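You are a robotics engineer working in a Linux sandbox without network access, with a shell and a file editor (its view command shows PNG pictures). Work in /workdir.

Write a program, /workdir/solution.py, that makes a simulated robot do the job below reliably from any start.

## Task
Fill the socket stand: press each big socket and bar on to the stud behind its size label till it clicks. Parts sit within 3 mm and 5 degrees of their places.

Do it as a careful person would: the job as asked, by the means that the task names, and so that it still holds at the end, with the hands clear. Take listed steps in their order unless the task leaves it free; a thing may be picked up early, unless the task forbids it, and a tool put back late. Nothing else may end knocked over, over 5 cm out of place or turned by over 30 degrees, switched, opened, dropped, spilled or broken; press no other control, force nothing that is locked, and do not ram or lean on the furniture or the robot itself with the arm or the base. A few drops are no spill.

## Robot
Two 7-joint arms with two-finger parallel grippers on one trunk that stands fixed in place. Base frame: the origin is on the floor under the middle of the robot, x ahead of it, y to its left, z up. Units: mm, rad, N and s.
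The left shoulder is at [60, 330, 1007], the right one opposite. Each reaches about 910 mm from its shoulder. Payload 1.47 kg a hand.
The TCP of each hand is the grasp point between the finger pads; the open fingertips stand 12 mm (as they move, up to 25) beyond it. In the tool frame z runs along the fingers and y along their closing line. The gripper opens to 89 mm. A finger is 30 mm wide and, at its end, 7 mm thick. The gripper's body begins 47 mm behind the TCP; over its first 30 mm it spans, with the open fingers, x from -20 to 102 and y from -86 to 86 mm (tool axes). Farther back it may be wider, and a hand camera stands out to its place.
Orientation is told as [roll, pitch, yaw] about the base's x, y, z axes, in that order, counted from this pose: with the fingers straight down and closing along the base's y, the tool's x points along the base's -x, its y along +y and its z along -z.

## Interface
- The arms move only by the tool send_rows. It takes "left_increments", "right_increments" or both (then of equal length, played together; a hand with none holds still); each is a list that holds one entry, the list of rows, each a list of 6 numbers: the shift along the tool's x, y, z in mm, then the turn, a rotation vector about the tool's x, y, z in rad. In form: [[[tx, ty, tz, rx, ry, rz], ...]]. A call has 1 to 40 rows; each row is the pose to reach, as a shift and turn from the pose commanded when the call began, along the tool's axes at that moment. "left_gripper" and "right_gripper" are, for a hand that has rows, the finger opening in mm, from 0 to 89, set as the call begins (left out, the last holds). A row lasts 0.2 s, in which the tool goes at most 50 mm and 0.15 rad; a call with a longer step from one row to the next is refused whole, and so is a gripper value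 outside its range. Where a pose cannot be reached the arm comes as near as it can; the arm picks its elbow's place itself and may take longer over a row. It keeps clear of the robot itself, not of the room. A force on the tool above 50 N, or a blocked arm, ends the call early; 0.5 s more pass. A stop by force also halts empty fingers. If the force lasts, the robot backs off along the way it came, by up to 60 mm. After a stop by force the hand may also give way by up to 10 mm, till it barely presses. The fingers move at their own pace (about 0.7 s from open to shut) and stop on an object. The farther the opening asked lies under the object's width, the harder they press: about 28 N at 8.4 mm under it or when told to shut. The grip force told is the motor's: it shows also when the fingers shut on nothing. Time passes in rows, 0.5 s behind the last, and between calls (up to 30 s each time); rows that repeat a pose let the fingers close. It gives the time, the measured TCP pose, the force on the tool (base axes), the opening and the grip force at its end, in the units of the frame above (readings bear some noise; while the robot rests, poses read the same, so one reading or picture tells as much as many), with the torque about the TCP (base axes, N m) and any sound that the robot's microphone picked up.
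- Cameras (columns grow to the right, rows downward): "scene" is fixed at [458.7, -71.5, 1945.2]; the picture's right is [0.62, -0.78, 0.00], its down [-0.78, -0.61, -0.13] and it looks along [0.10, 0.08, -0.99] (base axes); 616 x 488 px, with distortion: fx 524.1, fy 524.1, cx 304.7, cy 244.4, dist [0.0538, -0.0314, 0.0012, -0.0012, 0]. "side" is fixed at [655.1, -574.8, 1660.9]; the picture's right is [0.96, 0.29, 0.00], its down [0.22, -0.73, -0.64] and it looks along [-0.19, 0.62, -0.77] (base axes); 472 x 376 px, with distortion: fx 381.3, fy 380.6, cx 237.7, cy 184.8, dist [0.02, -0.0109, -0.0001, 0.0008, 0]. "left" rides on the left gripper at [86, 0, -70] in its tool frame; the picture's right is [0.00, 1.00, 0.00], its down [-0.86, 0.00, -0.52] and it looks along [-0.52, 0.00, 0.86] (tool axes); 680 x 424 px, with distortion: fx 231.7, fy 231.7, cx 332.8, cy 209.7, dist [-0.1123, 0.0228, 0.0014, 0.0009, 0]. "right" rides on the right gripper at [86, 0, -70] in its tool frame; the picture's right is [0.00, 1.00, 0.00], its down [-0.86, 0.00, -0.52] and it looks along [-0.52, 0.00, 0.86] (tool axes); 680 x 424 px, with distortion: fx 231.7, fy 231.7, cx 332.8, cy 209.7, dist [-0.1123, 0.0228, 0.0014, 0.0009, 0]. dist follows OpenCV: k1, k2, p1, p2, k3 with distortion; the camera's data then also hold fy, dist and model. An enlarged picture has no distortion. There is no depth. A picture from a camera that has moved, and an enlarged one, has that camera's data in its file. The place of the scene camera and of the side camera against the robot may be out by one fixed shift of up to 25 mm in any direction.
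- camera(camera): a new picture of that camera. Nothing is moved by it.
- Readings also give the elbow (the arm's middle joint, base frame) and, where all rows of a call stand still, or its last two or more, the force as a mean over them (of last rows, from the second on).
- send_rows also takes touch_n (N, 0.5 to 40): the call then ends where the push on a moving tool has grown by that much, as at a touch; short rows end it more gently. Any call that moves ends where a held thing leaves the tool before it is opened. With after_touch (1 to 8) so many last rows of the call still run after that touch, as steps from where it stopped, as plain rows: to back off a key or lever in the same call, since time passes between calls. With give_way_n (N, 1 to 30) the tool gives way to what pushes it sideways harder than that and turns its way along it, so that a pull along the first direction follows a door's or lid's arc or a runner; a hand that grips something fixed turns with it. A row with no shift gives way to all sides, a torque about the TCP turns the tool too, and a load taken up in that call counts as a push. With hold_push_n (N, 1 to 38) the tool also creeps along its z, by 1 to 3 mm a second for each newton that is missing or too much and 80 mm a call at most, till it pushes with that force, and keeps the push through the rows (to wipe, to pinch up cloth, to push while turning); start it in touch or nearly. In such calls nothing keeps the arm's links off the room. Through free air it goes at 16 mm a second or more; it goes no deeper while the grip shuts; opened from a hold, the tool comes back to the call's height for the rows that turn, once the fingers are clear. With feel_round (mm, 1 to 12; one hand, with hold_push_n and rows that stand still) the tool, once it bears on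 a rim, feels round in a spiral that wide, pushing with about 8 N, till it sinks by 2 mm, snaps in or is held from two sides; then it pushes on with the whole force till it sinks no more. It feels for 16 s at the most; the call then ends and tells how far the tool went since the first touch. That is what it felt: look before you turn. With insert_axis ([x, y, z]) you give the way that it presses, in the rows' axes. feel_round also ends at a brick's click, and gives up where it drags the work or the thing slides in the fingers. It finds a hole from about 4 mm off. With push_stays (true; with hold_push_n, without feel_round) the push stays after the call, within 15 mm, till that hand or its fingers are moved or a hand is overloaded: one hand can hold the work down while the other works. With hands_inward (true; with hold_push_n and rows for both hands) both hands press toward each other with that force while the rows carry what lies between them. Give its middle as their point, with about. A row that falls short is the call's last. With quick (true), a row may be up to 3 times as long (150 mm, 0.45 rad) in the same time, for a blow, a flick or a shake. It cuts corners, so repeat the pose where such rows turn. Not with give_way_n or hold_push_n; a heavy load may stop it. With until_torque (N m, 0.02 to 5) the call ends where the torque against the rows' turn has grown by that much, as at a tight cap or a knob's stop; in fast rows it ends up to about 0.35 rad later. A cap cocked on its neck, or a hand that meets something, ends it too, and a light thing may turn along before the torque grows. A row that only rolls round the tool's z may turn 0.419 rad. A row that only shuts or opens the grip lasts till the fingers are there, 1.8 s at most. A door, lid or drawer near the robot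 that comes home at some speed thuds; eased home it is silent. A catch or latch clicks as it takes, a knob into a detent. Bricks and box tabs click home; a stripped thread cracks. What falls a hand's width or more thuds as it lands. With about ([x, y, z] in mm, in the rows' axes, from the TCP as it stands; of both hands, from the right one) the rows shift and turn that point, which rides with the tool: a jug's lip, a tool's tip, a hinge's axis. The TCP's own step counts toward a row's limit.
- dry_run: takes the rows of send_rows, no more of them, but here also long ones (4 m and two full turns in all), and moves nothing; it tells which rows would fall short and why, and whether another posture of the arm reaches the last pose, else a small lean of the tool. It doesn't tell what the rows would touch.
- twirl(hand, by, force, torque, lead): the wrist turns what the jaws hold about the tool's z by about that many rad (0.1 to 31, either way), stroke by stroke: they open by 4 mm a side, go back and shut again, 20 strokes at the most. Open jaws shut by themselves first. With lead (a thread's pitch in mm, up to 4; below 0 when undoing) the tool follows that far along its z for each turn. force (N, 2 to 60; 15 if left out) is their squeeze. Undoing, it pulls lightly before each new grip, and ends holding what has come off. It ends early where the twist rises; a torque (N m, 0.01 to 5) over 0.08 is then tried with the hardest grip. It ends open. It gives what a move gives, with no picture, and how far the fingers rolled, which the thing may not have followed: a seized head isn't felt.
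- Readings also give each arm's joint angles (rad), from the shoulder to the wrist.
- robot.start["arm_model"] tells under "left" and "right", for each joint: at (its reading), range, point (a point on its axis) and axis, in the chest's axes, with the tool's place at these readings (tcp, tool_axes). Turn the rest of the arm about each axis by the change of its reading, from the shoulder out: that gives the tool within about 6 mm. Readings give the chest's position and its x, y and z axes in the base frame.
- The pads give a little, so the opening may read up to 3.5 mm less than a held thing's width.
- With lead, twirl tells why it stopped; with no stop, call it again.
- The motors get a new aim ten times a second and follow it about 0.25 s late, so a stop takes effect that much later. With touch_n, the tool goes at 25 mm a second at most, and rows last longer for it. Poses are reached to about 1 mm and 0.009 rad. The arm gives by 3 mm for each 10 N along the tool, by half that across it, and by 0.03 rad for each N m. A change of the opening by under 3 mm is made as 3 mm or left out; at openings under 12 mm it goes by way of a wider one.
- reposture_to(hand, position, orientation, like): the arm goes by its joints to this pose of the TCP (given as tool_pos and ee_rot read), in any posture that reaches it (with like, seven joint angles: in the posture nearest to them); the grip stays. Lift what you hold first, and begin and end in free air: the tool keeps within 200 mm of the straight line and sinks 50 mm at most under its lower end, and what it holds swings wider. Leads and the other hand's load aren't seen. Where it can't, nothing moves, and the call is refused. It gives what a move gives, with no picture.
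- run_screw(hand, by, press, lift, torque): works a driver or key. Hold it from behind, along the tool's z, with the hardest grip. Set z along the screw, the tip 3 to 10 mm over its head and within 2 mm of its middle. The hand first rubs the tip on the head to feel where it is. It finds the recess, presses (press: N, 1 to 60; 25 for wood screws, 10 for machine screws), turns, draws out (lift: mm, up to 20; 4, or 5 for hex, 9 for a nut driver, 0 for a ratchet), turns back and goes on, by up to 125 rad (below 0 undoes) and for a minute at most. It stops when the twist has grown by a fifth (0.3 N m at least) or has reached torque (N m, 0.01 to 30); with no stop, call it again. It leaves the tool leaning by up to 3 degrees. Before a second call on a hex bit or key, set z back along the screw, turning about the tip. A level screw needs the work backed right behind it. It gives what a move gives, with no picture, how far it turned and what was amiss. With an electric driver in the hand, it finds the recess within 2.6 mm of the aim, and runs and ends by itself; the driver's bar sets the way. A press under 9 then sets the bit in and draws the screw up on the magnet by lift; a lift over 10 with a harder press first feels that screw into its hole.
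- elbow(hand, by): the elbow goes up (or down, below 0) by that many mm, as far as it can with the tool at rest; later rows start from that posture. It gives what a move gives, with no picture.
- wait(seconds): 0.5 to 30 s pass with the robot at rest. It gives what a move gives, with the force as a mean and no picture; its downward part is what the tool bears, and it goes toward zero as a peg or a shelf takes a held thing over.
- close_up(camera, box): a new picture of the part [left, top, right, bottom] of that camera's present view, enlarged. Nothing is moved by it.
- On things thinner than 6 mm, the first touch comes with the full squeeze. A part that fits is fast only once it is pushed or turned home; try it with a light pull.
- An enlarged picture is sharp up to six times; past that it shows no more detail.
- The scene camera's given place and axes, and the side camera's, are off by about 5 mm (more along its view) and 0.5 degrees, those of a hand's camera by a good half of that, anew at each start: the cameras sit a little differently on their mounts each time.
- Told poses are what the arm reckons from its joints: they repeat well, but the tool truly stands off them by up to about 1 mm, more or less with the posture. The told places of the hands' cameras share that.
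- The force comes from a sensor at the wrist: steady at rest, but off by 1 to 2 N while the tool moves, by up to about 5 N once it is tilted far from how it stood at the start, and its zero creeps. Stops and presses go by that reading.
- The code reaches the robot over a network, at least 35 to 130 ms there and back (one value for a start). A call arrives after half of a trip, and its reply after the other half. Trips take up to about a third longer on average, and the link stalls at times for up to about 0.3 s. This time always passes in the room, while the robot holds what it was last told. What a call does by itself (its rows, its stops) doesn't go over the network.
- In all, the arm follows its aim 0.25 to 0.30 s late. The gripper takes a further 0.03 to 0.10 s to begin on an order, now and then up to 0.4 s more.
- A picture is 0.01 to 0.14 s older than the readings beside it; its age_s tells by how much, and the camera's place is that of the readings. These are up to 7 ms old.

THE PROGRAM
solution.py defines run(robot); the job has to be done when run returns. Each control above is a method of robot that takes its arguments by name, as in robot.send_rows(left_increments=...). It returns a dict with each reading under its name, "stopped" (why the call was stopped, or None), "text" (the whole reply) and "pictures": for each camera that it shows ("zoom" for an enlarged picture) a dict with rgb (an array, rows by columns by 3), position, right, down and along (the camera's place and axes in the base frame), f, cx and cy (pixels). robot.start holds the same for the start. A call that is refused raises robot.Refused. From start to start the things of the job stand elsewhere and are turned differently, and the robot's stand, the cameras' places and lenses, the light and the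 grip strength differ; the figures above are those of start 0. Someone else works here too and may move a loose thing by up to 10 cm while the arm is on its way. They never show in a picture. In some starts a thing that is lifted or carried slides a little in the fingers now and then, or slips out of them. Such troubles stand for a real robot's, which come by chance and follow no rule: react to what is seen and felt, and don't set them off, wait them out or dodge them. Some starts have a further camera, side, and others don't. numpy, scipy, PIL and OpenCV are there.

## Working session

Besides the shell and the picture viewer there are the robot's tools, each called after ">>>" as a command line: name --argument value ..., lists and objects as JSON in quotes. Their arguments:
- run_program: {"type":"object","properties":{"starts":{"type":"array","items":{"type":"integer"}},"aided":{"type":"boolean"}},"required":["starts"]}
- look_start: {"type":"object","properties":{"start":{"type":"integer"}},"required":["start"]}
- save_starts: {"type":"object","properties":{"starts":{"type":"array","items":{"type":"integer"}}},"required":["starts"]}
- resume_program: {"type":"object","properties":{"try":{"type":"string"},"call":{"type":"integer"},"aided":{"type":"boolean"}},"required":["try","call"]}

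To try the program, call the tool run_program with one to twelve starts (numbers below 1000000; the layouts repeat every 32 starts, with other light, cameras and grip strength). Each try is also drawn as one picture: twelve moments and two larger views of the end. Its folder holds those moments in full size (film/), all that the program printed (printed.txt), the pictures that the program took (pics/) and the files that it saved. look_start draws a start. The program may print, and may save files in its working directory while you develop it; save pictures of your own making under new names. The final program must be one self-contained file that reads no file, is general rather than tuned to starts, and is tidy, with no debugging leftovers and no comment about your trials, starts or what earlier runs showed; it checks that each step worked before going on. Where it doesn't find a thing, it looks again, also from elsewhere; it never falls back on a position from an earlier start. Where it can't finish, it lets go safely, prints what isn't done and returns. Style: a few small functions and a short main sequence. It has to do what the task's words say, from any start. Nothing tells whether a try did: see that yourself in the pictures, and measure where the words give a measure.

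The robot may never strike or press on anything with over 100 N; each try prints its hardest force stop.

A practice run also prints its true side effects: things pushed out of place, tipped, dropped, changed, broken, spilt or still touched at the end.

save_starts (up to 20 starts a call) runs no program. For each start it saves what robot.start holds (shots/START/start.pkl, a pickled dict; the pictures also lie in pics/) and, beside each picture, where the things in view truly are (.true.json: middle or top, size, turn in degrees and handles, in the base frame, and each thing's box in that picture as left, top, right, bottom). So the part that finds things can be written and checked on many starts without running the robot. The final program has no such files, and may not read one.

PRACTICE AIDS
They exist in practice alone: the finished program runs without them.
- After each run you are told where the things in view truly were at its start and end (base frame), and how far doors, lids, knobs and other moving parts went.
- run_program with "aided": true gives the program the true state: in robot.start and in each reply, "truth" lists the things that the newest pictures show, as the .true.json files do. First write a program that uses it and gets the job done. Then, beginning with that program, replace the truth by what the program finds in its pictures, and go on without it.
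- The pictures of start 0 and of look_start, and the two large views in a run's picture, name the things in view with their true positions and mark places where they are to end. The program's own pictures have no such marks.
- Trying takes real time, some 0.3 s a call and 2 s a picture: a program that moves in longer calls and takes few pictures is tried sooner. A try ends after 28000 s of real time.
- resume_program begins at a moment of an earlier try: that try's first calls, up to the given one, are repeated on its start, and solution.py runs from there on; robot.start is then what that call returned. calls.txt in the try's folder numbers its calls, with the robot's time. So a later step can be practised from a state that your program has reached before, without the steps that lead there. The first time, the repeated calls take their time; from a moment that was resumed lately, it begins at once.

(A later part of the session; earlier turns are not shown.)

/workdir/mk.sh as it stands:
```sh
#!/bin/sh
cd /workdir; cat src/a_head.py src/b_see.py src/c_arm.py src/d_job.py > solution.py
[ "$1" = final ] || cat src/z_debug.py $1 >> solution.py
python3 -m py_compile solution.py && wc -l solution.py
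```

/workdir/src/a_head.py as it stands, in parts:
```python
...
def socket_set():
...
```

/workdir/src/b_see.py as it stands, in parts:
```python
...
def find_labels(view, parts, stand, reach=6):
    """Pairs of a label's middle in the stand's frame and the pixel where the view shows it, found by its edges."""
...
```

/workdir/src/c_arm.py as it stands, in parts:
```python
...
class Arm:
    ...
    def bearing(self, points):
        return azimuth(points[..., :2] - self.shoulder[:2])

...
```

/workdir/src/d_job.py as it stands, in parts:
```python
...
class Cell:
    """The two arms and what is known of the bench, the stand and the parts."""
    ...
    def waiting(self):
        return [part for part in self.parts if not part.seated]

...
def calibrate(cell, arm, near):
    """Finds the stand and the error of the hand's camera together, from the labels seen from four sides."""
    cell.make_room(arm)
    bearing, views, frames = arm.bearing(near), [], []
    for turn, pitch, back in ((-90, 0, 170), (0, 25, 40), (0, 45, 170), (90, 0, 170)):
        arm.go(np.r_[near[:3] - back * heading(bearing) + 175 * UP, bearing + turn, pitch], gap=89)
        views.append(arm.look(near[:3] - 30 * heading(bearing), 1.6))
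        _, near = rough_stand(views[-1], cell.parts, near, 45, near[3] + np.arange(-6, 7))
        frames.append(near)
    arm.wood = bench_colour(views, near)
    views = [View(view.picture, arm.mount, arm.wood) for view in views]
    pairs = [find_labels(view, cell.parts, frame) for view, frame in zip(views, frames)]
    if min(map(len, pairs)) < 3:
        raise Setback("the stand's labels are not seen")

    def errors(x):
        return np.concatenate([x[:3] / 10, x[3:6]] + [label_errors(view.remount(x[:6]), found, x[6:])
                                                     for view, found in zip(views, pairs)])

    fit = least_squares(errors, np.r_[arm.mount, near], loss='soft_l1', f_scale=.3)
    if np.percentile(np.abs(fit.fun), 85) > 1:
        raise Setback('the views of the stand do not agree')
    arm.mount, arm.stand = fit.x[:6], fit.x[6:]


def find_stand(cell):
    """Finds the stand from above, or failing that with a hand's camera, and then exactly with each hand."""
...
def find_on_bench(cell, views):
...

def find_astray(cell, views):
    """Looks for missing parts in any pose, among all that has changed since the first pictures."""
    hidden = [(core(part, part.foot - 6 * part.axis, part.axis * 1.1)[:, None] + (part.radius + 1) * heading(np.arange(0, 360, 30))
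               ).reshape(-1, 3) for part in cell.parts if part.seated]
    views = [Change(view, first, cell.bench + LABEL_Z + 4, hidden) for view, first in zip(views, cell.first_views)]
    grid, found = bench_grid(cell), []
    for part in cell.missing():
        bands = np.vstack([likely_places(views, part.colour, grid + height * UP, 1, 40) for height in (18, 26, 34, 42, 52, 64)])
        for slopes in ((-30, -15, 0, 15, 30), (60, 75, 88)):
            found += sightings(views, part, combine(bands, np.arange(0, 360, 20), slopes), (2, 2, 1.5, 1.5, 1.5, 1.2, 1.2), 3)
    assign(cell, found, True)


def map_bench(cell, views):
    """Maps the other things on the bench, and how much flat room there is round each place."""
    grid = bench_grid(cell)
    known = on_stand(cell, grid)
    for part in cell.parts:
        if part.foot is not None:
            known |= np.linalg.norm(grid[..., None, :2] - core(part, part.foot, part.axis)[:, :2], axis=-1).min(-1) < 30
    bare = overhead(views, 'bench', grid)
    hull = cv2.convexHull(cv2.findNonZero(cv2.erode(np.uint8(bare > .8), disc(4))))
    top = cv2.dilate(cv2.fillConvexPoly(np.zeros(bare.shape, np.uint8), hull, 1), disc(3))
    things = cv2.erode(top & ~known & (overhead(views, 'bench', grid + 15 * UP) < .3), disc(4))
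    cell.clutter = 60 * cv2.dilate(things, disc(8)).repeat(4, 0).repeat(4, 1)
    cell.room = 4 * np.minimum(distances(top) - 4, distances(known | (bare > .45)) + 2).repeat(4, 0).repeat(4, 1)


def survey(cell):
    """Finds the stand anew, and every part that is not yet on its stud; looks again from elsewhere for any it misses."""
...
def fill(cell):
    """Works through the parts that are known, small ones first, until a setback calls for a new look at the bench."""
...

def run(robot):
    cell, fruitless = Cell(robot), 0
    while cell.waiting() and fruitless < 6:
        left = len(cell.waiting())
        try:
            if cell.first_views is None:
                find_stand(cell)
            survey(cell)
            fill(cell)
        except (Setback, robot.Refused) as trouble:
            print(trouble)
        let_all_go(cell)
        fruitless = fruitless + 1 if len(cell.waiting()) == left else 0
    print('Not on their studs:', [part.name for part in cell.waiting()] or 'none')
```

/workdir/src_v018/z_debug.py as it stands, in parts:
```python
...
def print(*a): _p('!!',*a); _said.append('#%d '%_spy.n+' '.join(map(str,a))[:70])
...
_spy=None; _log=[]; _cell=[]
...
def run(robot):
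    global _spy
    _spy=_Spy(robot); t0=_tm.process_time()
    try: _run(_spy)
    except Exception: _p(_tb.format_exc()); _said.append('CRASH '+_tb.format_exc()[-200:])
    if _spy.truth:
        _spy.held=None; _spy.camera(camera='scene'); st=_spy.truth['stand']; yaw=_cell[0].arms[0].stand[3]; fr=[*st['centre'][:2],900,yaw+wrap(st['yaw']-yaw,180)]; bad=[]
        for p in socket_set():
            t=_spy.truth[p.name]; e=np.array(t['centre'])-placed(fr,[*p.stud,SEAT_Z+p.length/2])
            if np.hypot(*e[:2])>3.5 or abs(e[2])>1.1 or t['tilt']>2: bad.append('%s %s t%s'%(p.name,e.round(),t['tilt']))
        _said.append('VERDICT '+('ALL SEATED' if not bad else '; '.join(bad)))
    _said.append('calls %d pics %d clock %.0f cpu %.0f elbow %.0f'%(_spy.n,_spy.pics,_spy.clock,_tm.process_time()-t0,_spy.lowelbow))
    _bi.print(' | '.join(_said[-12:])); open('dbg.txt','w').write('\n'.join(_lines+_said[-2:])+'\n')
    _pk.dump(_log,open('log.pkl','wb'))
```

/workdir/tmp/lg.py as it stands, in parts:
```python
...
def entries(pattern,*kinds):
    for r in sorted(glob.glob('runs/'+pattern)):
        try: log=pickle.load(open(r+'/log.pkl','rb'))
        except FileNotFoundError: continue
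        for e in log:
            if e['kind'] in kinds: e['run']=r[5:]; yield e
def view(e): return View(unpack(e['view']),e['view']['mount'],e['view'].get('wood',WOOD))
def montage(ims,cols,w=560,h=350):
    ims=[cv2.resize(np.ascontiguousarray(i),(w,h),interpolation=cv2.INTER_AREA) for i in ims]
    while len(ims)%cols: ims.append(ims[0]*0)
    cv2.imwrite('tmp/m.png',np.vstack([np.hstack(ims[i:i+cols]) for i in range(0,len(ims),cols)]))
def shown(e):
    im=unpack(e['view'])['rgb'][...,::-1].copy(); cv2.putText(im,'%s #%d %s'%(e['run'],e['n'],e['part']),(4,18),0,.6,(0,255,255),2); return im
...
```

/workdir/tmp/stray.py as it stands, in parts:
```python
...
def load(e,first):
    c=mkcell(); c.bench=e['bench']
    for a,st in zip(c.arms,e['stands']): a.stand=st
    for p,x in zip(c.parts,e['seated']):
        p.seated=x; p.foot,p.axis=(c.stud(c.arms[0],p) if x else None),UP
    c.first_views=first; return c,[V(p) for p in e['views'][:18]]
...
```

```bash
cd /workdir; python3 - <<'EOF'
p='src/d_job.py'; s=open(p).read()
a=s.index("def find_astray("); b=s.index("def map_bench(")
s=s[:a]+'''def find_astray(cell, views):
    pass


'''+s[b:]
a=s.index("def run(robot):")
s=s[:a]+'''def work(cell):
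    if cell.first_views is None:
        find_stand(cell)
    survey(cell)
    fill(cell)


def run(robot):
    cell, fruitless = Cell(robot), 0
    while cell.waiting() and fruitless < 6:
        left = len(cell.waiting())
        for step in (work, let_all_go):
            try:
                step(cell)
            except (Setback, robot.Refused) as trouble:
                print(trouble)
        fruitless = fruitless + 1 if len(cell.waiting()) == left else 0
    print('Not on their studs:', [part.name for part in cell.waiting()] or 'none')
'''
s=s.replace("    bearing, views, frames = arm.bearing(near), [], []","    bearing, views, frames = arm.bearing(near) + cell.random.uniform(-6, 6), [], []")
open(p,'w').write(s)
p='src/z_debug.py'; s=open(p).read()
s=s.replace("'calls %d pics %d clock %.0f cpu %.0f elbow %.0f'%(_spy.n,_spy.pics,_spy.clock,_tm.process_time()-t0,_spy.lowelbow)","'calls %d pics %d clock %.0f cpu %.0f elbow %.0f MB %d'%(_spy.n,_spy.pics,_spy.clock,_tm.process_time()-t0,_spy.lowelbow,__import__('resource').getrusage(0).ru_maxrss/1024)")
open(p,'w').write(s)
EOF
./mk.sh; python3 - <<'EOF'
import sys; sys.path.insert(0,'/workdir/tmp'); import os; os.chdir('/workdir')
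from stray import *
for e in list(entries('017_start3','survey'))[:1]+list(entries('017_start9','survey'))[:1]:
    c,views=load(e,None); t0=time.time(); off.find_on_bench(c,views); print(time.time()-t0,[(p.name,None if p.foot is None else np.linalg.norm(p.foot+p.axis*p.length/2-e['truth'][p.name]['centre']).round(1).item()) for p in c.parts])
for e in list(entries('017_start3','seat'))[:4]:
    v=view(e); print(len(find_labels(v,socket_set(),e['stand'],5)))
import resource; print(resource.getrusage(0).ru_maxrss/1024)
EOF
```

```text
1342 solution.py
10.569547414779663 [('10', 1.5), ('12', 1.2), ('13', 1.9), ('14', 2.2), ('15', 1.5), ('17', 2.9), ('19', 1.3), ('22', 2.0), ('13 deep', 2.4), ('17 deep', 1.4), ('19 deep', 0.9), ('21 deep', 1.9), ('24 deep', 1.3), ('bar 75', 2.9), ('bar 125', 2.6)]
10.57719898223877 [('10', 2.3), ('12', 2.5), ('13', 1.8), ('14', 1.6), ('15', 1.8), ('17', 1.9), ('19', 1.6), ('22', 2.5), ('13 deep', 0.9), ('17 deep', 2.4), ('19 deep', 2.3), ('21 deep', 2.0), ('24 deep', 1.7), ('bar 75', 1.9), ('bar 125', 1.4)]
3
7
5
5
244.35546875
```

>>> run_program --starts '[1,2,5,7,9,11]' --aided true

```text
start 1: the program ran to its end; ended at 838 s after 529 calls; force stops 0; side effects: none; picture: runs/019_start1/film.png
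truly, at the start (base frame, mm): socket stand middle [537.0, 173.0, 916.0], turned -89.0 degrees; short ten millimetre socket middle [648.0, 427.0, 919.0], turned -76.0 degrees; short twelve millimetre socket middle [505.0, 457.0, 919.0], turned -84.0 degrees; short thirteen millimetre socket middle [490.0, -120.0, 919.0], turned -71.0 degrees; short fourteen millimetre socket middle [587.0, -50.0, 919.0], turned -114.0 degrees; short fifteen millimetre socket middle [526.0, -54.0, 911.0], turned 118.0 degrees; short seventeen millimetre socket middle [523.0, -174.0, 912.0], turned -31.0 degrees; short nineteen millimetre socket middle [491.0, 408.0, 919.0], turned -111.0 degrees; short twenty-two millimetre socket middle [659.0, 337.0, 919.0], turned -132.0 degrees; deep thirteen millimetre socket middle [634.0, -74.0, 938.0], turned -102.0 degrees; deep seventeen millimetre socket middle [645.0, 482.0, 938.0], turned -91.0 degrees; deep nineteen millimetre socket middle [562.0, 514.0, 938.0], turned -74.0 degrees; deep twenty-one millimetre socket middle [684.0, 281.0, 938.0], turned -65.0 degrees; deep twenty-four millimetre socket middle [691.0, 525.0, 938.0], turned -89.0 degrees; short half-inch bar middle [700.0, -91.0, 937.0], turned -119.0 degrees; long half-inch bar middle [698.0, 20.0, 962.0], turned -73.0 degrees
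truly, at the end (base frame, mm): socket stand middle [537.0, 173.0, 916.0], turned -89.0 degrees; short ten millimetre socket middle [509.0, 327.0, 939.0], turned -89.0 degrees; short twelve millimetre socket middle [509.0, 283.0, 939.0], turned -89.0 degrees; short thirteen millimetre socket middle [510.0, 239.0, 939.0], turned -90.0 degrees; short fourteen millimetre socket middle [511.0, 195.0, 939.0], turned -178.0 degrees; short fifteen millimetre socket middle [512.0, 151.0, 939.0], turned -91.0 degrees; short seventeen millimetre socket middle [512.0, 107.0, 939.0], turned 2.0 degrees; short nineteen millimetre socket middle [513.0, 63.0, 939.0], turned 91.0 degrees; short twenty-two millimetre socket middle [514.0, 19.0, 939.0], turned -178.0 degrees; deep thirteen millimetre socket middle [577.0, 324.0, 959.0], turned -89.0 degrees; deep seventeen millimetre socket middle [577.0, 274.0, 959.0], turned -178.0 degrees; deep nineteen millimetre socket middle [578.0, 224.0, 959.0], turned -179.0 degrees; deep twenty-one millimetre socket middle [579.0, 174.0, 959.0], turned -89.0 degrees; deep twenty-four millimetre socket middle [580.0, 124.0, 959.0], turned 180.0 degrees; short half-inch bar middle [581.0, 74.0, 958.0], turned -90.0 degrees; long half-inch bar middle [582.0, 24.0, 983.0], turned -89.0 degrees
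#186 the left arm was stopped: stopped in row 11 (left hand): the held thin | #528 Not on their studs: none | VERDICT ALL SEATED | calls 529 pics 97 clock 838 cpu 39 elbow 1169 MB 346

start 2: the program ran to its end; ended at 2091 s after 1476 calls; force stops 0; side effects: none; picture: runs/019_start2/film.png
truly, at the start (base frame, mm): socket stand middle [569.0, 73.0, 916.0], turned -99.0 degrees; short ten millimetre socket middle [600.0, 301.0, 911.0], turned 153.0 degrees; short twelve millimetre socket middle [561.0, 427.0, 911.0], turned 1.0 degrees; short thirteen millimetre socket middle [495.0, -257.0, 911.0], turned 59.0 degrees; short fourteen millimetre socket middle [632.0, -175.0, 919.0], turned -127.0 degrees; short fifteen millimetre socket middle [512.0, -153.0, 919.0], turned -108.0 degrees; short seventeen millimetre socket middle [598.0, -221.0, 919.0], turned -83.0 degrees; short nineteen millimetre socket middle [506.0, 319.0, 919.0], turned -106.0 degrees; short twenty-two millimetre socket middle [579.0, 365.0, 919.0], turned -112.0 degrees; deep thirteen millimetre socket middle [722.0, -62.0, 938.0], turned -69.0 degrees; deep seventeen millimetre socket middle [673.0, 375.0, 938.0], turned -71.0 degrees; deep nineteen millimetre socket middle [623.0, 427.0, 938.0], turned -118.0 degrees; deep twenty-one millimetre socket middle [655.0, 309.0, 938.0], turned -86.0 degrees; deep twenty-four millimetre socket middle [694.0, 432.0, 938.0], turned -90.0 degrees; short half-inch bar middle [681.0, -251.0, 910.0], turned 115.0 degrees; long half-inch bar middle [741.0, -137.0, 962.0], turned -61.0 degrees
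truly, at the end (base frame, mm): socket stand middle [569.0, 73.0, 916.0], turned -99.0 degrees; short ten millimetre socket middle [568.0, 229.0, 939.0], turned -9.0 degrees; short twelve millimetre socket middle [561.0, 186.0, 939.0], turned 80.0 degrees; short thirteen millimetre socket middle [554.0, 142.0, 939.0], turned -98.0 degrees; short fourteen millimetre socket middle [547.0, 99.0, 939.0], turned -100.0 degrees; short fifteen millimetre socket middle [540.0, 55.0, 939.0], turned -9.0 degrees; short seventeen millimetre socket middle [533.0, 12.0, 939.0], turned -9.0 degrees; short nineteen millimetre socket middle [526.0, -31.0, 939.0], turned 171.0 degrees; short twenty-two millimetre socket middle [519.0, -75.0, 939.0], turned 170.0 degrees; deep thirteen millimetre socket middle [634.0, 215.0, 959.0], turned -10.0 degrees; deep seventeen millimetre socket middle [627.0, 166.0, 959.0], turned -9.0 degrees; deep nineteen millimetre socket middle [618.0, 116.0, 959.0], turned 169.0 degrees; deep twenty-one millimetre socket middle [610.0, 67.0, 959.0], turned 171.0 degrees; deep twenty-four millimetre socket middle [602.0, 18.0, 959.0], turned 171.0 degrees; short half-inch bar middle [595.0, -32.0, 958.0], turned -11.0 degrees; long half-inch bar middle [546.0, -108.0, 919.0], turned 180.0 degrees
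#110 the right arm was stopped: stopped in row 13 (right hand): the held th | #215 the left arm was stopped: stopped in row 7 (left hand): the held thing | #375 the left arm was stopped: stopped in row 17 (left hand): the held thin | #519 the right arm was stopped: stopped in row 15 (right hand): the held th | press bar 125 False | #821 bar 125 did not click | #1475 Not on their studs: ['bar 125'] | VERDICT bar 125 [-40. -26. -64.] t94 | calls 1476 pics 422 clock 2090 cpu 150 elbow 1193 MB 501

start 5: the program ran to its end; ended at 1826 s after 1305 calls; force stops 0; side effects: ss short10 on the floor; ss short12 on the floor; picture: runs/019_start5/film.png
truly, at the start (base frame, mm): socket stand middle [562.0, 18.0, 916.0], turned -89.0 degrees; short ten millimetre socket middle [568.0, 264.0, 919.0], turned -89.0 degrees; short twelve millimetre socket middle [533.0, 312.0, 919.0], turned -83.0 degrees; short thirteen millimetre socket middle [574.0, -292.0, 919.0], turned -81.0 degrees; short fourteen millimetre socket middle [558.0, -231.0, 911.0], turned -80.0 degrees; short fifteen millimetre socket middle [490.0, -221.0, 919.0], turned -87.0 degrees; short seventeen millimetre socket middle [625.0, -262.0, 919.0], turned -79.0 degrees; short nineteen millimetre socket middle [489.0, 246.0, 913.0], turned -9.0 degrees; short twenty-two millimetre socket middle [619.0, 319.0, 919.0], turned -120.0 degrees; deep thirteen millimetre socket middle [697.0, -200.0, 938.0], turned -66.0 degrees; deep seventeen millimetre socket middle [647.0, 256.0, 938.0], turned -93.0 degrees; deep nineteen millimetre socket middle [581.0, 400.0, 913.0], turned -74.0 degrees; deep twenty-one millimetre socket middle [669.0, 135.0, 938.0], turned -112.0 degrees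; deep twenty-four millimetre socket middle [681.0, 410.0, 938.0], turned -66.0 degrees; short half-inch bar middle [698.0, -327.0, 910.0], turned -31.0 degrees; long half-inch bar middle [714.0, -255.0, 962.0], turned -74.0 degrees
truly, at the end (base frame, mm): socket stand middle [562.0, 18.0, 916.0], turned -89.0 degrees; short ten millimetre socket middle [-63.0, 828.0, 11.0], turned 53.0 degrees; short twelve millimetre socket middle [74.0, 1429.0, 11.0], turned 11.0 degrees; short thirteen millimetre socket middle [534.0, 83.0, 939.0], turned -88.0 degrees; short fourteen millimetre socket middle [535.0, 39.0, 939.0], turned 2.0 degrees; short fifteen millimetre socket middle [536.0, -5.0, 939.0], turned -88.0 degrees; short seventeen millimetre socket middle [537.0, -49.0, 939.0], turned -87.0 degrees; short nineteen millimetre socket middle [539.0, -93.0, 939.0], turned -87.0 degrees; short twenty-two millimetre socket middle [540.0, -137.0, 939.0], turned -178.0 degrees; deep thirteen millimetre socket middle [600.0, 169.0, 959.0], turned 1.0 degrees; deep seventeen millimetre socket middle [601.0, 119.0, 959.0], turned -86.0 degrees; deep nineteen millimetre socket middle [603.0, 68.0, 959.0], turned 1.0 degrees; deep twenty-one millimetre socket middle [604.0, 19.0, 959.0], turned -88.0 degrees; deep twenty-four millimetre socket middle [605.0, -32.0, 959.0], turned -90.0 degrees; short half-inch bar middle [606.0, -81.0, 958.0], turned 1.0 degrees; long half-inch bar middle [608.0, -131.0, 983.0], turned -87.0 degrees
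press 10 False | #103 10 did not click | press 12 False | #233 12 did not click | #1304 Not on their studs: ['10', '12'] | VERDICT 10 [-596.  656. -928.] t90; 12 [-459. 1301. -928.] t90 | calls 1305 pics 375 clock 1826 cpu 115 elbow 1178 MB 545

start 7: the program ran to its end; ended at 1137 s after 709 calls; force stops 0; side effects: none; picture: runs/019_start7/film.png
truly, at the start (base frame, mm): socket stand middle [531.0, 126.0, 916.0], turned -93.0 degrees; short ten millimetre socket middle [544.0, 360.0, 919.0], turned -80.0 degrees; short twelve millimetre socket middle [467.0, 406.0, 919.0], turned -101.0 degrees; short thirteen millimetre socket middle [472.0, -198.0, 919.0], turned -91.0 degrees; short fourteen millimetre socket middle [545.0, -100.0, 911.0], turned 104.0 degrees; short fifteen millimetre socket middle [439.0, -113.0, 919.0], turned -91.0 degrees; short seventeen millimetre socket middle [519.0, -155.0, 919.0], turned -121.0 degrees; short nineteen millimetre socket middle [448.0, 355.0, 919.0], turned -120.0 degrees; short twenty-two millimetre socket middle [511.0, 404.0, 919.0], turned -89.0 degrees; deep thirteen millimetre socket middle [717.0, -64.0, 938.0], turned -107.0 degrees; deep seventeen millimetre socket middle [617.0, 410.0, 912.0], turned -179.0 degrees; deep nineteen millimetre socket middle [535.0, 472.0, 938.0], turned -111.0 degrees; deep twenty-one millimetre socket middle [618.0, 355.0, 938.0], turned -102.0 degrees; deep twenty-four millimetre socket middle [651.0, 492.0, 938.0], turned -58.0 degrees; short half-inch bar middle [640.0, -181.0, 910.0], turned -27.0 degrees; long half-inch bar middle [659.0, -78.0, 962.0], turned -97.0 degrees
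truly, at the end (base frame, mm): socket stand middle [531.0, 126.0, 916.0], turned -93.0 degrees; short ten millimetre socket middle [514.0, 281.0, 939.0], turned -3.0 degrees; short twelve millimetre socket middle [511.0, 237.0, 939.0], turned 178.0 degrees; short thirteen millimetre socket middle [509.0, 193.0, 939.0], turned -91.0 degrees; short fourteen millimetre socket middle [506.0, 149.0, 939.0], turned -94.0 degrees; short fifteen millimetre socket middle [503.0, 105.0, 939.0], turned -93.0 degrees; short seventeen millimetre socket middle [501.0, 61.0, 939.0], turned -94.0 degrees; short nineteen millimetre socket middle [498.0, 18.0, 939.0], turned 176.0 degrees; short twenty-two millimetre socket middle [496.0, -26.0, 939.0], turned 176.0 degrees; deep thirteen millimetre socket middle [581.0, 273.0, 959.0], turned -95.0 degrees; deep seventeen millimetre socket middle [578.0, 224.0, 959.0], turned -2.0 degrees; deep nineteen millimetre socket middle [575.0, 173.0, 959.0], turned 177.0 degrees; deep twenty-one millimetre socket middle [573.0, 123.0, 958.0], turned 175.0 degrees; deep twenty-four millimetre socket middle [570.0, 74.0, 959.0], turned 175.0 degrees; short half-inch bar middle [567.0, 24.0, 958.0], turned 176.0 degrees; long half-inch bar middle [564.0, -26.0, 983.0], turned -3.0 degrees
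press 21 deep True | #421 the left arm was stopped: stopped in row 13 (left hand): the held thin | #609 the right arm was stopped: stopped in row 12 (right hand): the held th | #708 Not on their studs: none | VERDICT ALL SEATED | calls 709 pics 129 clock 1137 cpu 47 elbow 1165 MB 348

start 9: the program ran to its end; ended at 897 s after 547 calls; force stops 0; side effects: none; picture: runs/019_start9/film.png
truly, at the start (base frame, mm): socket stand middle [630.0, 66.0, 916.0], turned -85.0 degrees; short ten millimetre socket middle [492.0, 252.0, 911.0], turned -21.0 degrees; short twelve millimetre socket middle [525.0, 363.0, 919.0], turned -99.0 degrees; short thirteen millimetre socket middle [512.0, -267.0, 919.0], turned -120.0 degrees; short fourteen millimetre socket middle [506.0, -63.0, 919.0], turned -87.0 degrees; short fifteen millimetre socket middle [504.0, -173.0, 919.0], turned -117.0 degrees; short seventeen millimetre socket middle [568.0, -210.0, 912.0], turned 0.0 degrees; short nineteen millimetre socket middle [493.0, 307.0, 919.0], turned -116.0 degrees; short twenty-two millimetre socket middle [595.0, 370.0, 919.0], turned -91.0 degrees; deep thirteen millimetre socket middle [703.0, -167.0, 938.0], turned -122.0 degrees; deep seventeen millimetre socket middle [651.0, 347.0, 938.0], turned -65.0 degrees; deep nineteen millimetre socket middle [615.0, 463.0, 938.0], turned -89.0 degrees; deep twenty-one millimetre socket middle [674.0, 293.0, 938.0], turned -80.0 degrees; deep twenty-four millimetre socket middle [520.0, 429.0, 938.0], turned -117.0 degrees; short half-inch bar middle [624.0, -278.0, 910.0], turned -28.0 degrees; long half-inch bar middle [722.0, -243.0, 962.0], turned -76.0 degrees
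truly, at the end (base frame, mm): socket stand middle [630.0, 66.0, 916.0], turned -85.0 degrees; short ten millimetre socket middle [591.0, 218.0, 939.0], turned -175.0 degrees; short twelve millimetre socket middle [595.0, 174.0, 939.0], turned -84.0 degrees; short thirteen millimetre socket middle [598.0, 130.0, 939.0], turned -86.0 degrees; short fourteen millimetre socket middle [602.0, 86.0, 939.0], turned -85.0 degrees; short fifteen millimetre socket middle [606.0, 42.0, 939.0], turned -84.0 degrees; short seventeen millimetre socket middle [609.0, -2.0, 939.0], turned 95.0 degrees; short nineteen millimetre socket middle [613.0, -46.0, 939.0], turned -175.0 degrees; short twenty-two millimetre socket middle [617.0, -89.0, 939.0], turned -177.0 degrees; deep thirteen millimetre socket middle [659.0, 219.0, 959.0], turned -87.0 degrees; deep seventeen millimetre socket middle [663.0, 169.0, 959.0], turned -84.0 degrees; deep nineteen millimetre socket middle [667.0, 120.0, 958.0], turned -177.0 degrees; deep twenty-one millimetre socket middle [672.0, 70.0, 959.0], turned -86.0 degrees; deep twenty-four millimetre socket middle [676.0, 20.0, 958.0], turned -174.0 degrees; short half-inch bar middle [680.0, -30.0, 958.0], turned 4.0 degrees; long half-inch bar middle [684.0, -80.0, 983.0], turned -86.0 degrees
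#546 Not on their studs: none | VERDICT ALL SEATED | calls 547 pics 83 clock 897 cpu 29 elbow 1142 MB 268

start 11: the program ran to its end; ended at 1976 s after 1299 calls; force stops 0; side effects: none; picture: runs/019_start11/film.png
truly, at the start (base frame, mm): socket stand middle [605.0, 13.0, 916.0], turned -94.0 degrees; short ten millimetre socket middle [694.0, 253.0, 919.0], turned -95.0 degrees; short twelve millimetre socket middle [502.0, 343.0, 919.0], turned -129.0 degrees; short thirteen millimetre socket middle [493.0, -204.0, 919.0], turned -72.0 degrees; short fourteen millimetre socket middle [526.0, -250.0, 919.0], turned -96.0 degrees; short fifteen millimetre socket middle [580.0, -256.0, 919.0], turned -133.0 degrees; short seventeen millimetre socket middle [665.0, -215.0, 919.0], turned -116.0 degrees; short nineteen millimetre socket middle [522.0, 256.0, 913.0], turned -159.0 degrees; short twenty-two millimetre socket middle [588.0, 312.0, 919.0], turned -105.0 degrees; deep thirteen millimetre socket middle [739.0, -126.0, 938.0], turned -87.0 degrees; deep seventeen millimetre socket middle [683.0, 343.0, 938.0], turned -52.0 degrees; deep nineteen millimetre socket middle [498.0, 406.0, 938.0], turned -119.0 degrees; deep twenty-one millimetre socket middle [637.0, 238.0, 938.0], turned -85.0 degrees; deep twenty-four millimetre socket middle [627.0, 387.0, 938.0], turned -66.0 degrees; short half-inch bar middle [692.0, -349.0, 937.0], turned -111.0 degrees; long half-inch bar middle [748.0, -185.0, 962.0], turned -56.0 degrees
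truly, at the end (base frame, mm): socket stand middle [605.0, 13.0, 916.0], turned -94.0 degrees; short ten millimetre socket middle [591.0, 168.0, 939.0], turned 177.0 degrees; short twelve millimetre socket middle [587.0, 124.0, 939.0], turned 87.0 degrees; short thirteen millimetre socket middle [584.0, 81.0, 939.0], turned -96.0 degrees; short fourteen millimetre socket middle [581.0, 37.0, 939.0], turned -5.0 degrees; short fifteen millimetre socket middle [578.0, -7.0, 939.0], turned -95.0 degrees; short seventeen millimetre socket middle [575.0, -51.0, 939.0], turned -5.0 degrees; short nineteen millimetre socket middle [571.0, -95.0, 939.0], turned 87.0 degrees; short twenty-two millimetre socket middle [568.0, -139.0, 939.0], turned 176.0 degrees; deep thirteen millimetre socket middle [937.0, 286.0, 911.0], turned -164.0 degrees; deep seventeen millimetre socket middle [655.0, 110.0, 959.0], turned -95.0 degrees; deep nineteen millimetre socket middle [651.0, 60.0, 959.0], turned 176.0 degrees; deep twenty-one millimetre socket middle [647.0, 10.0, 958.0], turned -97.0 degrees; deep twenty-four millimetre socket middle [644.0, -40.0, 959.0], turned -96.0 degrees; short half-inch bar middle [640.0, -90.0, 958.0], turned -5.0 degrees; long half-inch bar middle [636.0, -140.0, 983.0], turned -5.0 degrees
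#747 13 deep is not where it was | #840 the left arm was stopped: stopped in row 8 (left hand): the held thing | press 13 deep False | #1001 13 deep did not click | B 13 deep | B 13 deep | B 13 deep | B 13 deep | B 13 deep | #1298 Not on their studs: ['13 deep'] | VERDICT 13 deep [280. 126. -48.] t90 | calls 1299 pics 339 clock 1976 cpu 141 elbow 1120 MB 464
```

```bash
cd /workdir; grep -n -A32 "^== 10 \|^== 12 " runs/019_start5/dbg.txt | head -80 | cut -c1-200
```

```text
3:== 10 #70 t=102 
4-   seen 10 [567.4 262.6 899.5]  err [-0.6 -1.4 -0.5] yaw -1.0 tilt 0
5-   plan left [567.4 262.6 938.5 -50.    0. ] -> [531.1 169.2 958.5 -48.6   0. ] seat cost 0
6-   picked #78 gap 21.8 off [ 0.4 -0.   0.5 -0.1  0.2] INHAND [-0.4 -0.6  0.5] t0 y2 J[ 0.3  0.2 -0.2  1.9  0.   1.1 -0.8]
7-   stand [-0.1  0.1  0.  -0.1] labels 4 off [ 0.7 -0.2  0.2  0.  -0.1] INHAND [-13.8   0.7 -15.2] t33 y-13 J[ 0.5  0.1 -0.1  1.9  0.   1.2 -0.5]
8-      #83 [531.1 169.2 974.6] F [-0.8  0.8 -0.3] gap 15.4  
9-      #84 [531.5 169.8 972.7] F [-2.   0.1  2. ] gap 15.4  
10-      #85 [530.5 170.3 970.2] F [-1.2  2.1  2.5] gap 15.4  
11-      #86 [530.  170.2 966.2] F [-2.3  1.3 -0.9] gap 15.4  
12-      #87 [530.1 170.8 964.7] F [-0.4  0.3  0. ] gap 15.4  
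13-      #88 [530.  170.9 964.4] F [-1.3  0.6  3.5] gap 15.4  
14-      #89 [530.  171.1 964.2] F [-2.8  1.1  6.6] gap 15.4  
15-      #90 [529.5 172.8 962.3] F [-3.9  3.   8.7] gap 15.4  
16-   enter h 3.3 F [-3.6  3.1  9. ] False TRUE [-20.6  -1.   -8. ] t54 y-21
17-      #91 [529.5 172.9 962.2] F [-3.8  2.4 10.8] gap 15.4  
18-      #92 [529.1 172.9 961.3] F [-0.2  1.2 11.8] gap 15.4  
19-      #93 [529.2 173.1 961.2] F [-4.   1.4 17.1] gap 15.4  
20-      #94 [529.  173.3 960.8] F [-1.7  1.3 18.8] gap 15.4  
21-      #95 [529.2 173.1 960.6] F [-2.4  1.2 21.5] gap 15.4  
22-   ENGAGED 10 True click False pitch 0 depth 1.6 TRUE [-26.1  -2.8  -8. ] t57 y-23
23-   let go F [-0.2 -0.3 -0.7] [525.  174.4 960.6 -48.5  -0. ] J[ 0.4  0.1 -0.1  2.   0.   1.1 -0.5]
24-   before press TRUE [-100.4 -132.  -888. ] t131 y31
25-      #99 [ 525.7  174.9 1006. ] F [ 0.  -0.1 -0.3] gap 6.7  thud, thud, thud
26-   PRESSED 10 -4.092571261491457 click False TRUE [-885.7  -10.1 -928. ] t90 y-38
27-!! 10 did not click
28-   stand [0.4 0.2 0.  0.1] labels 12 off [0. 0. 0. 0. 0.] False J[ 0.3 -0.3 -0.5  1.9 -0.1  1.1 -0.2]
29-   stand [ 0.1 -0.  -0.2 -0.1] labels 13 off [0. 0. 0. 0. 0.] False J[ 0.2 -0.3 -0.4  1.9 -0.1  1.1 -0.2]
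30-   elbow left J[ 1.  -0.3 -1.   1.9 -0.3  0.9  0.1] [ 591.8  382.  1137.3    0.    28. ]
31-survey #192 t=276: 10?; 12; 13; 14(L); 15; 17; 19(L); 22; 13 deep; 17 deep; 19 deep(L); 21 deep; 24 deep; bar 75(L); bar 125;
32-   SURVEY MISS 10 [-63.0, 828.0, 11.0] 90
33:== 12 #192 t=276 
34-   seen 12 [532.3 309.8 899.5]  err [-0.7 -2.2 -0.5] yaw -0.5 tilt 0
35-   plan left [532.3 309.8 938.5 -45.    0. ] -> [532.4 125.2 958.3 -50.1   0. ] seat cost 0
36-   picked #203 gap 21.8 off [ 0.8  0.7  0.1 -0.3  0.1] INHAND [-0.2 -0.8  0.7] t0 y0 J[ 0.1  0.  -0.   2.1  0.   1.  -0.8]
37-   stand [-0.1  0.  -0.  -0.1] labels 5 off [-0.5  0.6  1.1 -0.3  0.2] INHAND [-12.1  -0.2 -13.3] t24 y-12 J[ 0.3  0.1  0.1  1.8 -0.   1.2 -0.5]
38-      #208 [533.  124.9 975.9] F [-2.4  1.6  2.5] gap 17.6  
39-      #209 [533.  125.1 973.6] F [-1.3  0.8  3.8] gap 17.6  
40-      #210 [532.3 124.6 970.7] F [-3.5  2.4  4.8] gap 17.6  
41-      #211 [531.6 125.  969.7] F [-4.1  2.3  6.1] gap 17.6  
42-      #212 [530.6 125.8 968.1] F [-4.6  2.6  7.3] gap 17.6  
43-      #213 [529.2 126.6 965.9] F [-6.1  4.3  9.2] gap 17.6  
44-   enter h 7.2 F [-4.6  2.6  8.2] False TRUE [-18.3  -3.8  -4. ] t45 y-18
45-      #219 [528.  126.2 962.1] F [-4.5  3.   7.4] gap 17.6  
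46-      #220 [527.9 126.2 962. ] F [-4.   1.9 10.3] gap 17.6  
47-      #221 [527.9 125.9 961.9] F [-3.7  2.6 13. ] gap 17.6  
48-      #222 [527.8 125.8 961.8] F [-3.1  2.2 15.3] gap 17.6  
49-      #223 [527.7 125.6 961.6] F [-2.8  1.2 18.2] gap 17.6  
50-      #224 [527.6 125.4 961.5] F [-4.8  2.7 22.3] gap 17.6  
51-   ENGAGED 12 True click False pitch 0 depth 3.3 TRUE [-21.6  -6.3  -7. ] t50 y-20
52-   let go F [ 0.1 -0.2 -0.8] [525.  126.5 961.7 -50.6  -0.2] J[ 0.3  0.1  0.2  1.9 -0.   1.1 -0.5]
53-      #227 [ 525.4  125.9 1006.5] F [-0.2 -0.4  0. ] gap 24.0  thud
54-   before press TRUE [-184.9 -111.5 -864. ] t104 y34
55-      #228 [ 525.4  125.9 1006.5] F [ 0.  -0.1 -0.1] gap 8.0  thud
56-      #231 [532.8 125.6 976.2] F [ 0.1 -0.1  0.2] gap 8.0  
57-   PRESSED 12 -6.050048839576334 click False TRUE [-1296.    474.6  -928. ] t90 y10
58-!! 12 did not click
59-   stand [-0.1  0.1  0.   0. ] labels 12 off [0. 0. 0. 0. 0.] False J[ 0.1 -0.3 -0.4  1.9 -0.   1.2 -0.2]
60-   stand [ 0.1 -0.2 -0.  -0. ] labels 13 off [0. 0. 0. 0. 0.] False J[ 0.1 -0.3 -0.3  1.9 -0.   1.1 -0.2]
61-survey #323 t=454: 10?; 12?; 13; 14(L); 15; 17; 19(L); 22; 13 deep; 17 deep; 19 deep(L); 21 deep; 24 deep; bar 75(L); bar 125;
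62-   SURVEY MISS 10 [-63.0, 828.0, 11.0] 90
63-   SURVEY MISS 12 [74.0, 1429.0, 11.0] 90
64-== 13 #323 t=454 
65-   seen 13 [ 573.4 -290.   899.5]  err [-0.6  2.  -0.5] yaw -0.5 tilt 0
```

```bash
cd /workdir; grep -B22 -A4 "PRESSED" runs/019_start2/dbg.txt | cut -c1-200; echo; grep -B24 -A4 "PRESSED" runs/019_start11/dbg.txt | cut -c1-200
```

```text
   enter h 15.8 F [-0.6  0.1 10.5] False TRUE [15.4 -0.   0.5] t7 y-14
      #795 [ 590.   -78.2 1044.4] F [0.5 0.6 1.6] gap 16.4  
      #796 [ 590.2  -77.9 1044.4] F [0.  0.4 4.4] gap 16.4  
      #797 [ 590.7  -77.2 1044.4] F [-0.3  0.2  7.8] gap 16.4  
   enter h 12.2 F [-0.4  0.1 10.8] False TRUE [20.6 -1.2 -3.5] t6 y-8
      #800 [ 584.5  -87.3 1048.2] F [0.1 0.2 2.3] gap 16.4  
      #801 [ 584.8  -87.1 1048.2] F [-0.4  0.2  4.8] gap 16.4  
   enter h 16.0 F [-0.3 -0.1  7.7] False TRUE [10.3 -0.8  0.5] t9 y-8
      #804 [ 588.6  -78.6 1045.3] F [-0.7 -0.4  2.1] gap 16.4  
      #805 [ 589.1  -79.  1045.1] F [-0.6 -0.9  3.9] gap 16.4  
      #806 [ 589.   -79.9 1044.7] F [-0.6 -1.4  6.5] gap 16.4  
   enter h 12.5 F [-0.9 -1.5  9.3] False TRUE [20.6 -1.  -2.5] t10 y-8
      #807 [ 590.1  -80.6 1044.7] F [-0.9 -2.5  9.8] gap 16.4  
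      #808 [ 590.1  -82.9 1043. ] F [-1.1 -3.6 11.2] gap 16.4  
      #809 [ 589.2  -83.6 1039.5] F [-1.5 -2.7 10.2] gap 16.4  
      #810 [ 588.2  -83.5 1037.6] F [-1.6 -1.8 10.7] gap 16.4  
      #811 [ 586.9  -83.2 1035.3] F [-1.8 -0.9 11.2] gap 16.4  
      #812 [ 586.3  -83.5 1032.7] F [-1.8 -0.6 11.5] gap 16.4  
   ENGAGED bar 125 True click False pitch 20 depth 0.5 TRUE [15.7 -0.2 -3.5] t14 y-8
   let go F [ 0.8 -0.3 -0.7] [ 585.5  -83.6 1032.7   62.1   20.1] J[-0.1  0.2  0.5  1.8  0.2  1.  -0.8]
   before press TRUE [-41.8  22.3 -63.5] t94 y9
      #819 [ 589.4  -77.8 1065.6] F [-0.2  0.2 -0.9] gap 3.6  
   PRESSED bar 125 -6.4373343047507205 click False TRUE [-41.8  22.3 -63.5] t94 y9
!! bar 125 did not click
   stand [ 0.1  0.1 -0.   0.1] labels 9 off [0. 0. 0. 0. 0.] False J[ 0.  -0.3 -0.3  1.9  0.   1.1 -0.3]
   stand [ 0.1 -0.   0.   0.1] labels 13 off [0. 0. 0. 0. 0.] False J[ 0.3 -0.3 -0.5  1.9 -0.1  1.1 -0.2]
survey #907 t=1378: 15; bar 125?;

      #543 [ 658.   158.3 1013.5] F [-0.6 -0.6  6.9] gap 18.6  
   enter h 16.4 F [-0.4 -0.3  7.9] False TRUE [17.1 -1.1  1.5] t15 y2
      #546 [ 662.1  161.2 1011. ] F [-0.3 -0.5  3.1] gap 18.6  
      #547 [ 661.9  161.  1011. ] F [-0.7 -0.9  5.7] gap 18.6  
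      #548 [ 662.   161.1 1010.9] F [-0.9 -1.1  7.2] gap 18.6  
   enter h 13.8 F [-0.9 -0.7  8.1] False TRUE [21.3 -1.9 -2.5] t13 y9
      #551 [ 655.6  154.7 1014.9] F [-0.3 -0.7  3. ] gap 18.6  
      #552 [ 655.4  154.6 1014.8] F [-0.7 -1.   5.5] gap 18.6  
      #553 [ 655.3  154.4 1014.7] F [-0.6 -0.3  7.1] gap 18.6  
   enter h 17.6 F [-0.8 -0.4  8. ] False TRUE [12.2 -0.2  1.5] t15 y8
      #556 [ 662.   162.1 1010.6] F [-0.2 -0.6  2.9] gap 18.6  
      #557 [ 661.9  162.  1010.5] F [-0.7 -1.1  5.3] gap 18.6  
      #558 [ 661.9  162.  1010.5] F [-0.8 -1.1  7. ] gap 18.6  
   enter h 13.4 F [-0.9 -1.   7.8] False TRUE [22.8 -0.7 -2.5] t15 y8
      #559 [ 661.9  161.3 1010. ] F [-0.7 -1.   9.2] gap 18.6  
      #560 [ 661.4  161.1 1009.8] F [-0.5 -1.4 10.7] gap 18.6  
      #561 [ 661.8  161.2 1008.7] F [-0.7 -1.5 11.6] gap 18.6  
      #562 [ 661.2  160.6 1005. ] F [-0.9 -1.7 11.1] gap 18.6  
      #563 [ 661.4  160.5 1004.8] F [-1.3 -1.8 12.5] gap 18.6  
      #564 [660.2 159.2 992. ] F [-1.  -1.8  4.8] gap 18.6  
   ENGAGED 13 deep True click False pitch 30 depth -5.1 TRUE [24.9 -1.6 -8.5] t29 y7
   let go F [ 0.4 -0.5  0.8] [660.3 159.2 992.   51.6  30.3] J[ 0.4  0.8  0.4  1.1 -0.2  0.8 -0.2]
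   before press TRUE [ 49.9  42.5 -43.5] t83 y-40
      #571 [ 658.9  158.2 1018.9] F [ 0.  -0.3  0.4] gap 10.3  
   PRESSED 13 deep -6.282402001389187 click False TRUE [ 49.9  42.5 -43.5] t83 y-40
!! 13 deep did not click
   stand [-0.  0. -0. -0.] labels 12 off [0. 0. 0. 0. 0.] False J[ 0.4 -0.3 -0.6  1.9 -0.1  1.1 -0.2]
   stand [-0.1  0.2 -0.  -0. ] labels 13 off [0. 0. 0. 0. 0.] False J[ 0.  -0.3 -0.3  1.9  0.   1.1 -0.3]
survey #618 t=962: 12(L); 13 deep(L); 17 deep; 19 deep; 21 deep; 24 deep; bar 75; bar 125;
--
   plan left [640.  320.4 977.  -20.   10. ] -> [659.9 159.8 996.6 -66.7  10. ] seat cost 1
   picked #970 gap 19.8 off [ 0.2  0.1  0.3 -0.2 -0.1] INHAND [-0.8 -0.9  1.9] t0 y0 J[ 0.   0.2 -0.1  1.8  0.1  1.  -0.4]
   stand [0.4 0.1 0.  0.2] labels 5 off [-0.4 -0.   0.4  0.   0. ] INHAND [ -9.2  -0.9 -14.2] t12 y12 J[ 0.1  0.4  0.1  1.3  0.1  1.3 -0.9]
      #975 [ 659.9  160.2 1013.3] F [0.  0.1 3.3] gap 18.6  
      #976 [ 660.4  159.6 1013.3] F [-0.2 -0.2  6.3] gap 18.6  
      #977 [ 660.2  159.4 1013.2] F [ 0.2 -0.3  8.4] gap 18.6  
   enter h 16.3 F [-0.5 -1.   8.7] False TRUE [-10.    3.1   1.5] t15 y13
      #980 [ 661.3  157.5 1012.8] F [0.  0.  3.1] gap 18.6  
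      #981 [ 661.2  156.8 1012.8] F [ 1.5 -0.5  5.9] gap 18.6  
      #982 [ 661.9  155.8 1012.5] F [ 0.2 -0.5  8.1] gap 18.6  
   enter h 15.6 F [-0.4 -1.4  8.5] False TRUE [-8.1  2.3  1.5] t19 y12
      #985 [ 658.7  161.7 1008.1] F [ 0.6 -0.2  3.1] gap 18.6  
      #986 [ 658.9  161.  1008.1] F [ 0.1 -0.4  5.6] gap 18.6  
      #987 [ 658.8  160.8 1008. ] F [ 0.  -1.3  8.6] gap 18.6  
   enter h 11.1 F [-0.6 -0.9  9.5] False TRUE [-14.8   1.9  -2.5] t20 y12
      #988 [ 658.9  160.  1007.8] F [ 1.3 -1.7 10.7] gap 18.6  
      #989 [ 659.4  159.  1007.4] F [ 0.9 -2.6 12.7] gap 18.6  
      #990 [ 659.7  157.4 1006.7] F [ 1.2 -3.6 14.8] gap 18.6  
      #991 [ 660.4  155.7 1004. ] F [ 1.4 -3.8 14.9] gap 18.6  
      #992 [ 660.7  154.2 1002.9] F [ 2.1 -4.6 16. ] gap 18.6  
      #993 [659.1 158.  985.4] F [ 0.5  0.1 -0.6] gap 18.6  
   ENGAGED 13 deep True click False pitch 10 depth -11.5 TRUE [-21.    0.2 -13.5] t47 y6
   let go F [ 0.5  0.3 -0.7] [659.2 157.9 985.4 -66.8   9.7] J[ 0.1  0.4  0.1  1.4  0.1  1.2 -0.9]
   before press TRUE [ -6.1 306.2 -47.5] t90 y20
   PRESSED 13 deep -4.088486871754412 click False TRUE [ -5.7 307.1 -47.5] t90 y20
!! 13 deep did not click
   stand [-0.1 -0.3 -0.   0. ] labels 12 off [0. 0. 0. 0. 0.] False J[ 0.3 -0.3 -0.5  1.9 -0.1  1.1 -0.2]
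   stand [ 0.2  0.  -0.   0. ] labels 13 off [0. 0. 0. 0. 0.] False J[ 0.3 -0.3 -0.5  1.9 -0.1  1.1 -0.2]
survey #1046 t=1644: 13 deep(L);
```

```bash
cd /workdir; python3 - <<'EOF'
import re,glob
for f in sorted(glob.glob('runs/01[4-9]*/dbg.txt')):
    L=open(f).read().split('\n'); name=None; p=None
    for i,l in enumerate(L):
        if l.startswith('=='): name=l; 
        m=re.search(r'INHAND \[(.*?)\] t(\d+)',l)
        if m:
            v=[float(x) for x in m.group(1).split()]
            if 'picked' in l: p=(v,int(m.group(2)),l)
            elif p and (max(abs(a-b) for a,b in zip(v,p[0]))>2.2 or abs(int(m.group(2))-p[1])>2): print(f[5:-8],name,p[:2],v,m.group(2))
        if 'held thing' in l and l.startswith('      #') and 'gap 0.0' in l: print(f[5:-8],name,'DROP',l[:40], next((x.strip()[:100] for x in L[i:i+40] if '[truth]' in x and name.split('#')[0][3:] in x),''))
EOF
```

```text
015_start1 == bar 75 #410 t=665 DROP       #422 [ 688.1  -77.1 1016.3] F [-0. 
015_start1 == bar 75 #538 t=838 DROP       #549 [ 689.   -79.1 1016.4] F [0.2 
015_start2 == 15 #89 t=146 DROP       #99 [520.9 -87.9 991.1] F [ 0.4 -0 
015_start2 == 12 #308 t=487 ([0.8, -0.6, 0.7], 0) [1.0, -0.8, -2.1] 0
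015_start2 == 13 #330 t=521 DROP       #341 [ 495.7 -252.1  950.9] F [ 0. 
015_start2 == bar 75 #558 t=865 DROP       #571 [ 679.5 -247.   994.5] F [2.4 
015_start2 == 13 #710 t=1087 DROP       #721 [ 493.4 -249.6  949.3] F [ 0. 
015_start5 == 24 deep #665 t=1070 DROP       #681 [ 679.7  404.8 1005.3] F [-0. 
015_start5 == 24 deep #824 t=1310 DROP       #840 [ 680.9  408.9 1079.9] F [-0. 
015_start7 == 13 deep #318 t=520 ([-0.9, -0.7, 2.1], 0) [-1.8, -0.8, -0.6] 0
015_start7 == 17 deep #449 t=729 DROP       #460 [ 499.4  401.5 1062.8] F [-0. 
017_start10 == 10 #72 t=109 ([1.4, -1.2, -0.0], 0) [1.9, 1.5, -0.8] 0
017_start11 == 13 #118 t=192 DROP       #129 [ 497.5 -190.9 1000.1] F [-0. 
017_start11 == 19 deep #371 t=601 ([-1.2, -0.1, 1.6], 0) [-1.0, -0.4, -3.5] 0
017_start3 == 13 #502 t=800 ([-0.8, 0.8, -0.9], 0) [-1.3, 0.7, -5.3] 0
018_start15 == 17 #459 t=830  ([-0.3, 0.1, -0.4], 0) [0.1, -0.7, -0.1] 3
018_start15 == 17 #586 t=1035  ([-0.0, -0.4, -0.4], 0) [-0.5, -0.4, 0.4] 7
018_start15 == 17 #1058 t=1874  ([-0.1, -0.5, -0.4], 0) [0.4, -0.4, 0.6] 7
018_start15 == 17 #1195 t=2092  ([0.6, -0.4, -0.4], 0) [0.1, -0.4, 1.1] 9
018_start15 == 17 #1328 t=2307  ([-0.3, -0.8, -0.4], 0) [-0.6, -0.7, 0.3] 7
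018_start15 == 17 #1464 t=2530  ([-0.3, -0.2, -0.4], 0) [0.0, 0.2, 0.1] 6
018_start16 == bar 125 #843 t=1492  DROP       #873 [ 542.8 -183.2 1069.7] F [-0. 
019_start1 == 19 #174 t=280  DROP       #186 [684.7 162.9 963.6] F [ 0.2   
019_start11 == 12 #93 t=154  DROP       #104 [521.1 323.6 970.1] F [ 0.1 - 
019_start11 == 22 #246 t=395  DROP       #257 [520.9 157.8 971.3] F [0.6 0. 
019_start11 == 12 #336 t=531  DROP       #346 [564.  427.4 949.2] F [ 0.2 - 
019_start11 == 19 #417 t=662  DROP       #427 [533.7 256.3 981.4] F [ 0.2   
019_start11 == 19 #472 t=733  ([-0.7, -0.2, 1.2], 0) [0.8, 0.0, -14.1] 0
019_start11 == 13 deep #494 t=779  ([-0.8, 0.9, 1.5], 1) [14.9, -0.7, -14.6] 10
019_start11 == 12 #829 t=1311  DROP       #840 [ 581.9  127.5 1002.1] F [ 0. 
019_start11 == 13 deep #961 t=1526  ([-0.8, -0.9, 1.9], 0) [-9.2, -0.9, -14.2] 12
019_start2 == 15 #100 t=158  DROP       #110 [630.3 -70.9 977. ] F [0.  0. 
019_start2 == 22 #205 t=320  DROP       #215 [546.1 313.6 975.1] F [-0.7 - 
019_start2 == 12 #363 t=556  DROP       #375 [501.9 271.5 979.9] F [-0.5   
019_start2 == 15 #509 t=793  DROP       #519 [631.5 -47.1 990.6] F [ 0.9 - 
019_start2 == bar 75 #708 t=1106  ([-0.2, 1.1, 2.1], 0) [0.2, 1.4, -1.1] 0
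019_start2 == bar 125 #745 t=1160  ([-0.6, 1.6, 2.1], 0) [14.4, -2.2, -14.7] 8
019_start5 == 10 #70 t=102  ([-0.4, -0.6, 0.5], 0) [-13.8, 0.7, -15.2] 33
019_start5 == 12 #192 t=276  ([-0.2, -0.8, 0.7], 0) [-12.1, -0.2, -13.3] 24
019_start7 == 24 deep #410 t=678  DROP       #421 [ 630.8   96.3 1019.5] F [-0. 
019_start7 == bar 125 #599 t=971  DROP       #609 [ 562.1  -25.5 1064. ] F [-0. 
```

```bash
cd /workdir; sed -n 76,84p runs/019_start5/calls.txt | cut -c1-260; python3 - <<'EOF'
import sys; sys.path.insert(0,'tmp'); from lg import *
ims=[]
for run,ns in (('019_start5',(80,81,82,205,206,207)),('019_start11',range(520,530)),('019_start11',range(970,975)),('019_start2',range(775,792))):
    for e in entries(run,'seat'):
        if e['n'] in ns: ims.append(shown(e))
es=list(entries('019_start9','seat')); ims+= [shown(e) for e in es if e['part'] in ('10','13 deep','bar 125')]
print(len(ims)); montage(ims,3,560,350)
EOF
```

```text
76 121.6 s send_rows
77 124.2 s send_rows
78 125.5 s send_rows
79 128.6 s send_rows
80 128.7 s close_up
81 130.2 s send_rows
82 131.6 s send_rows
83 133.0 s send_rows
84 134.3 s send_rows
6
```

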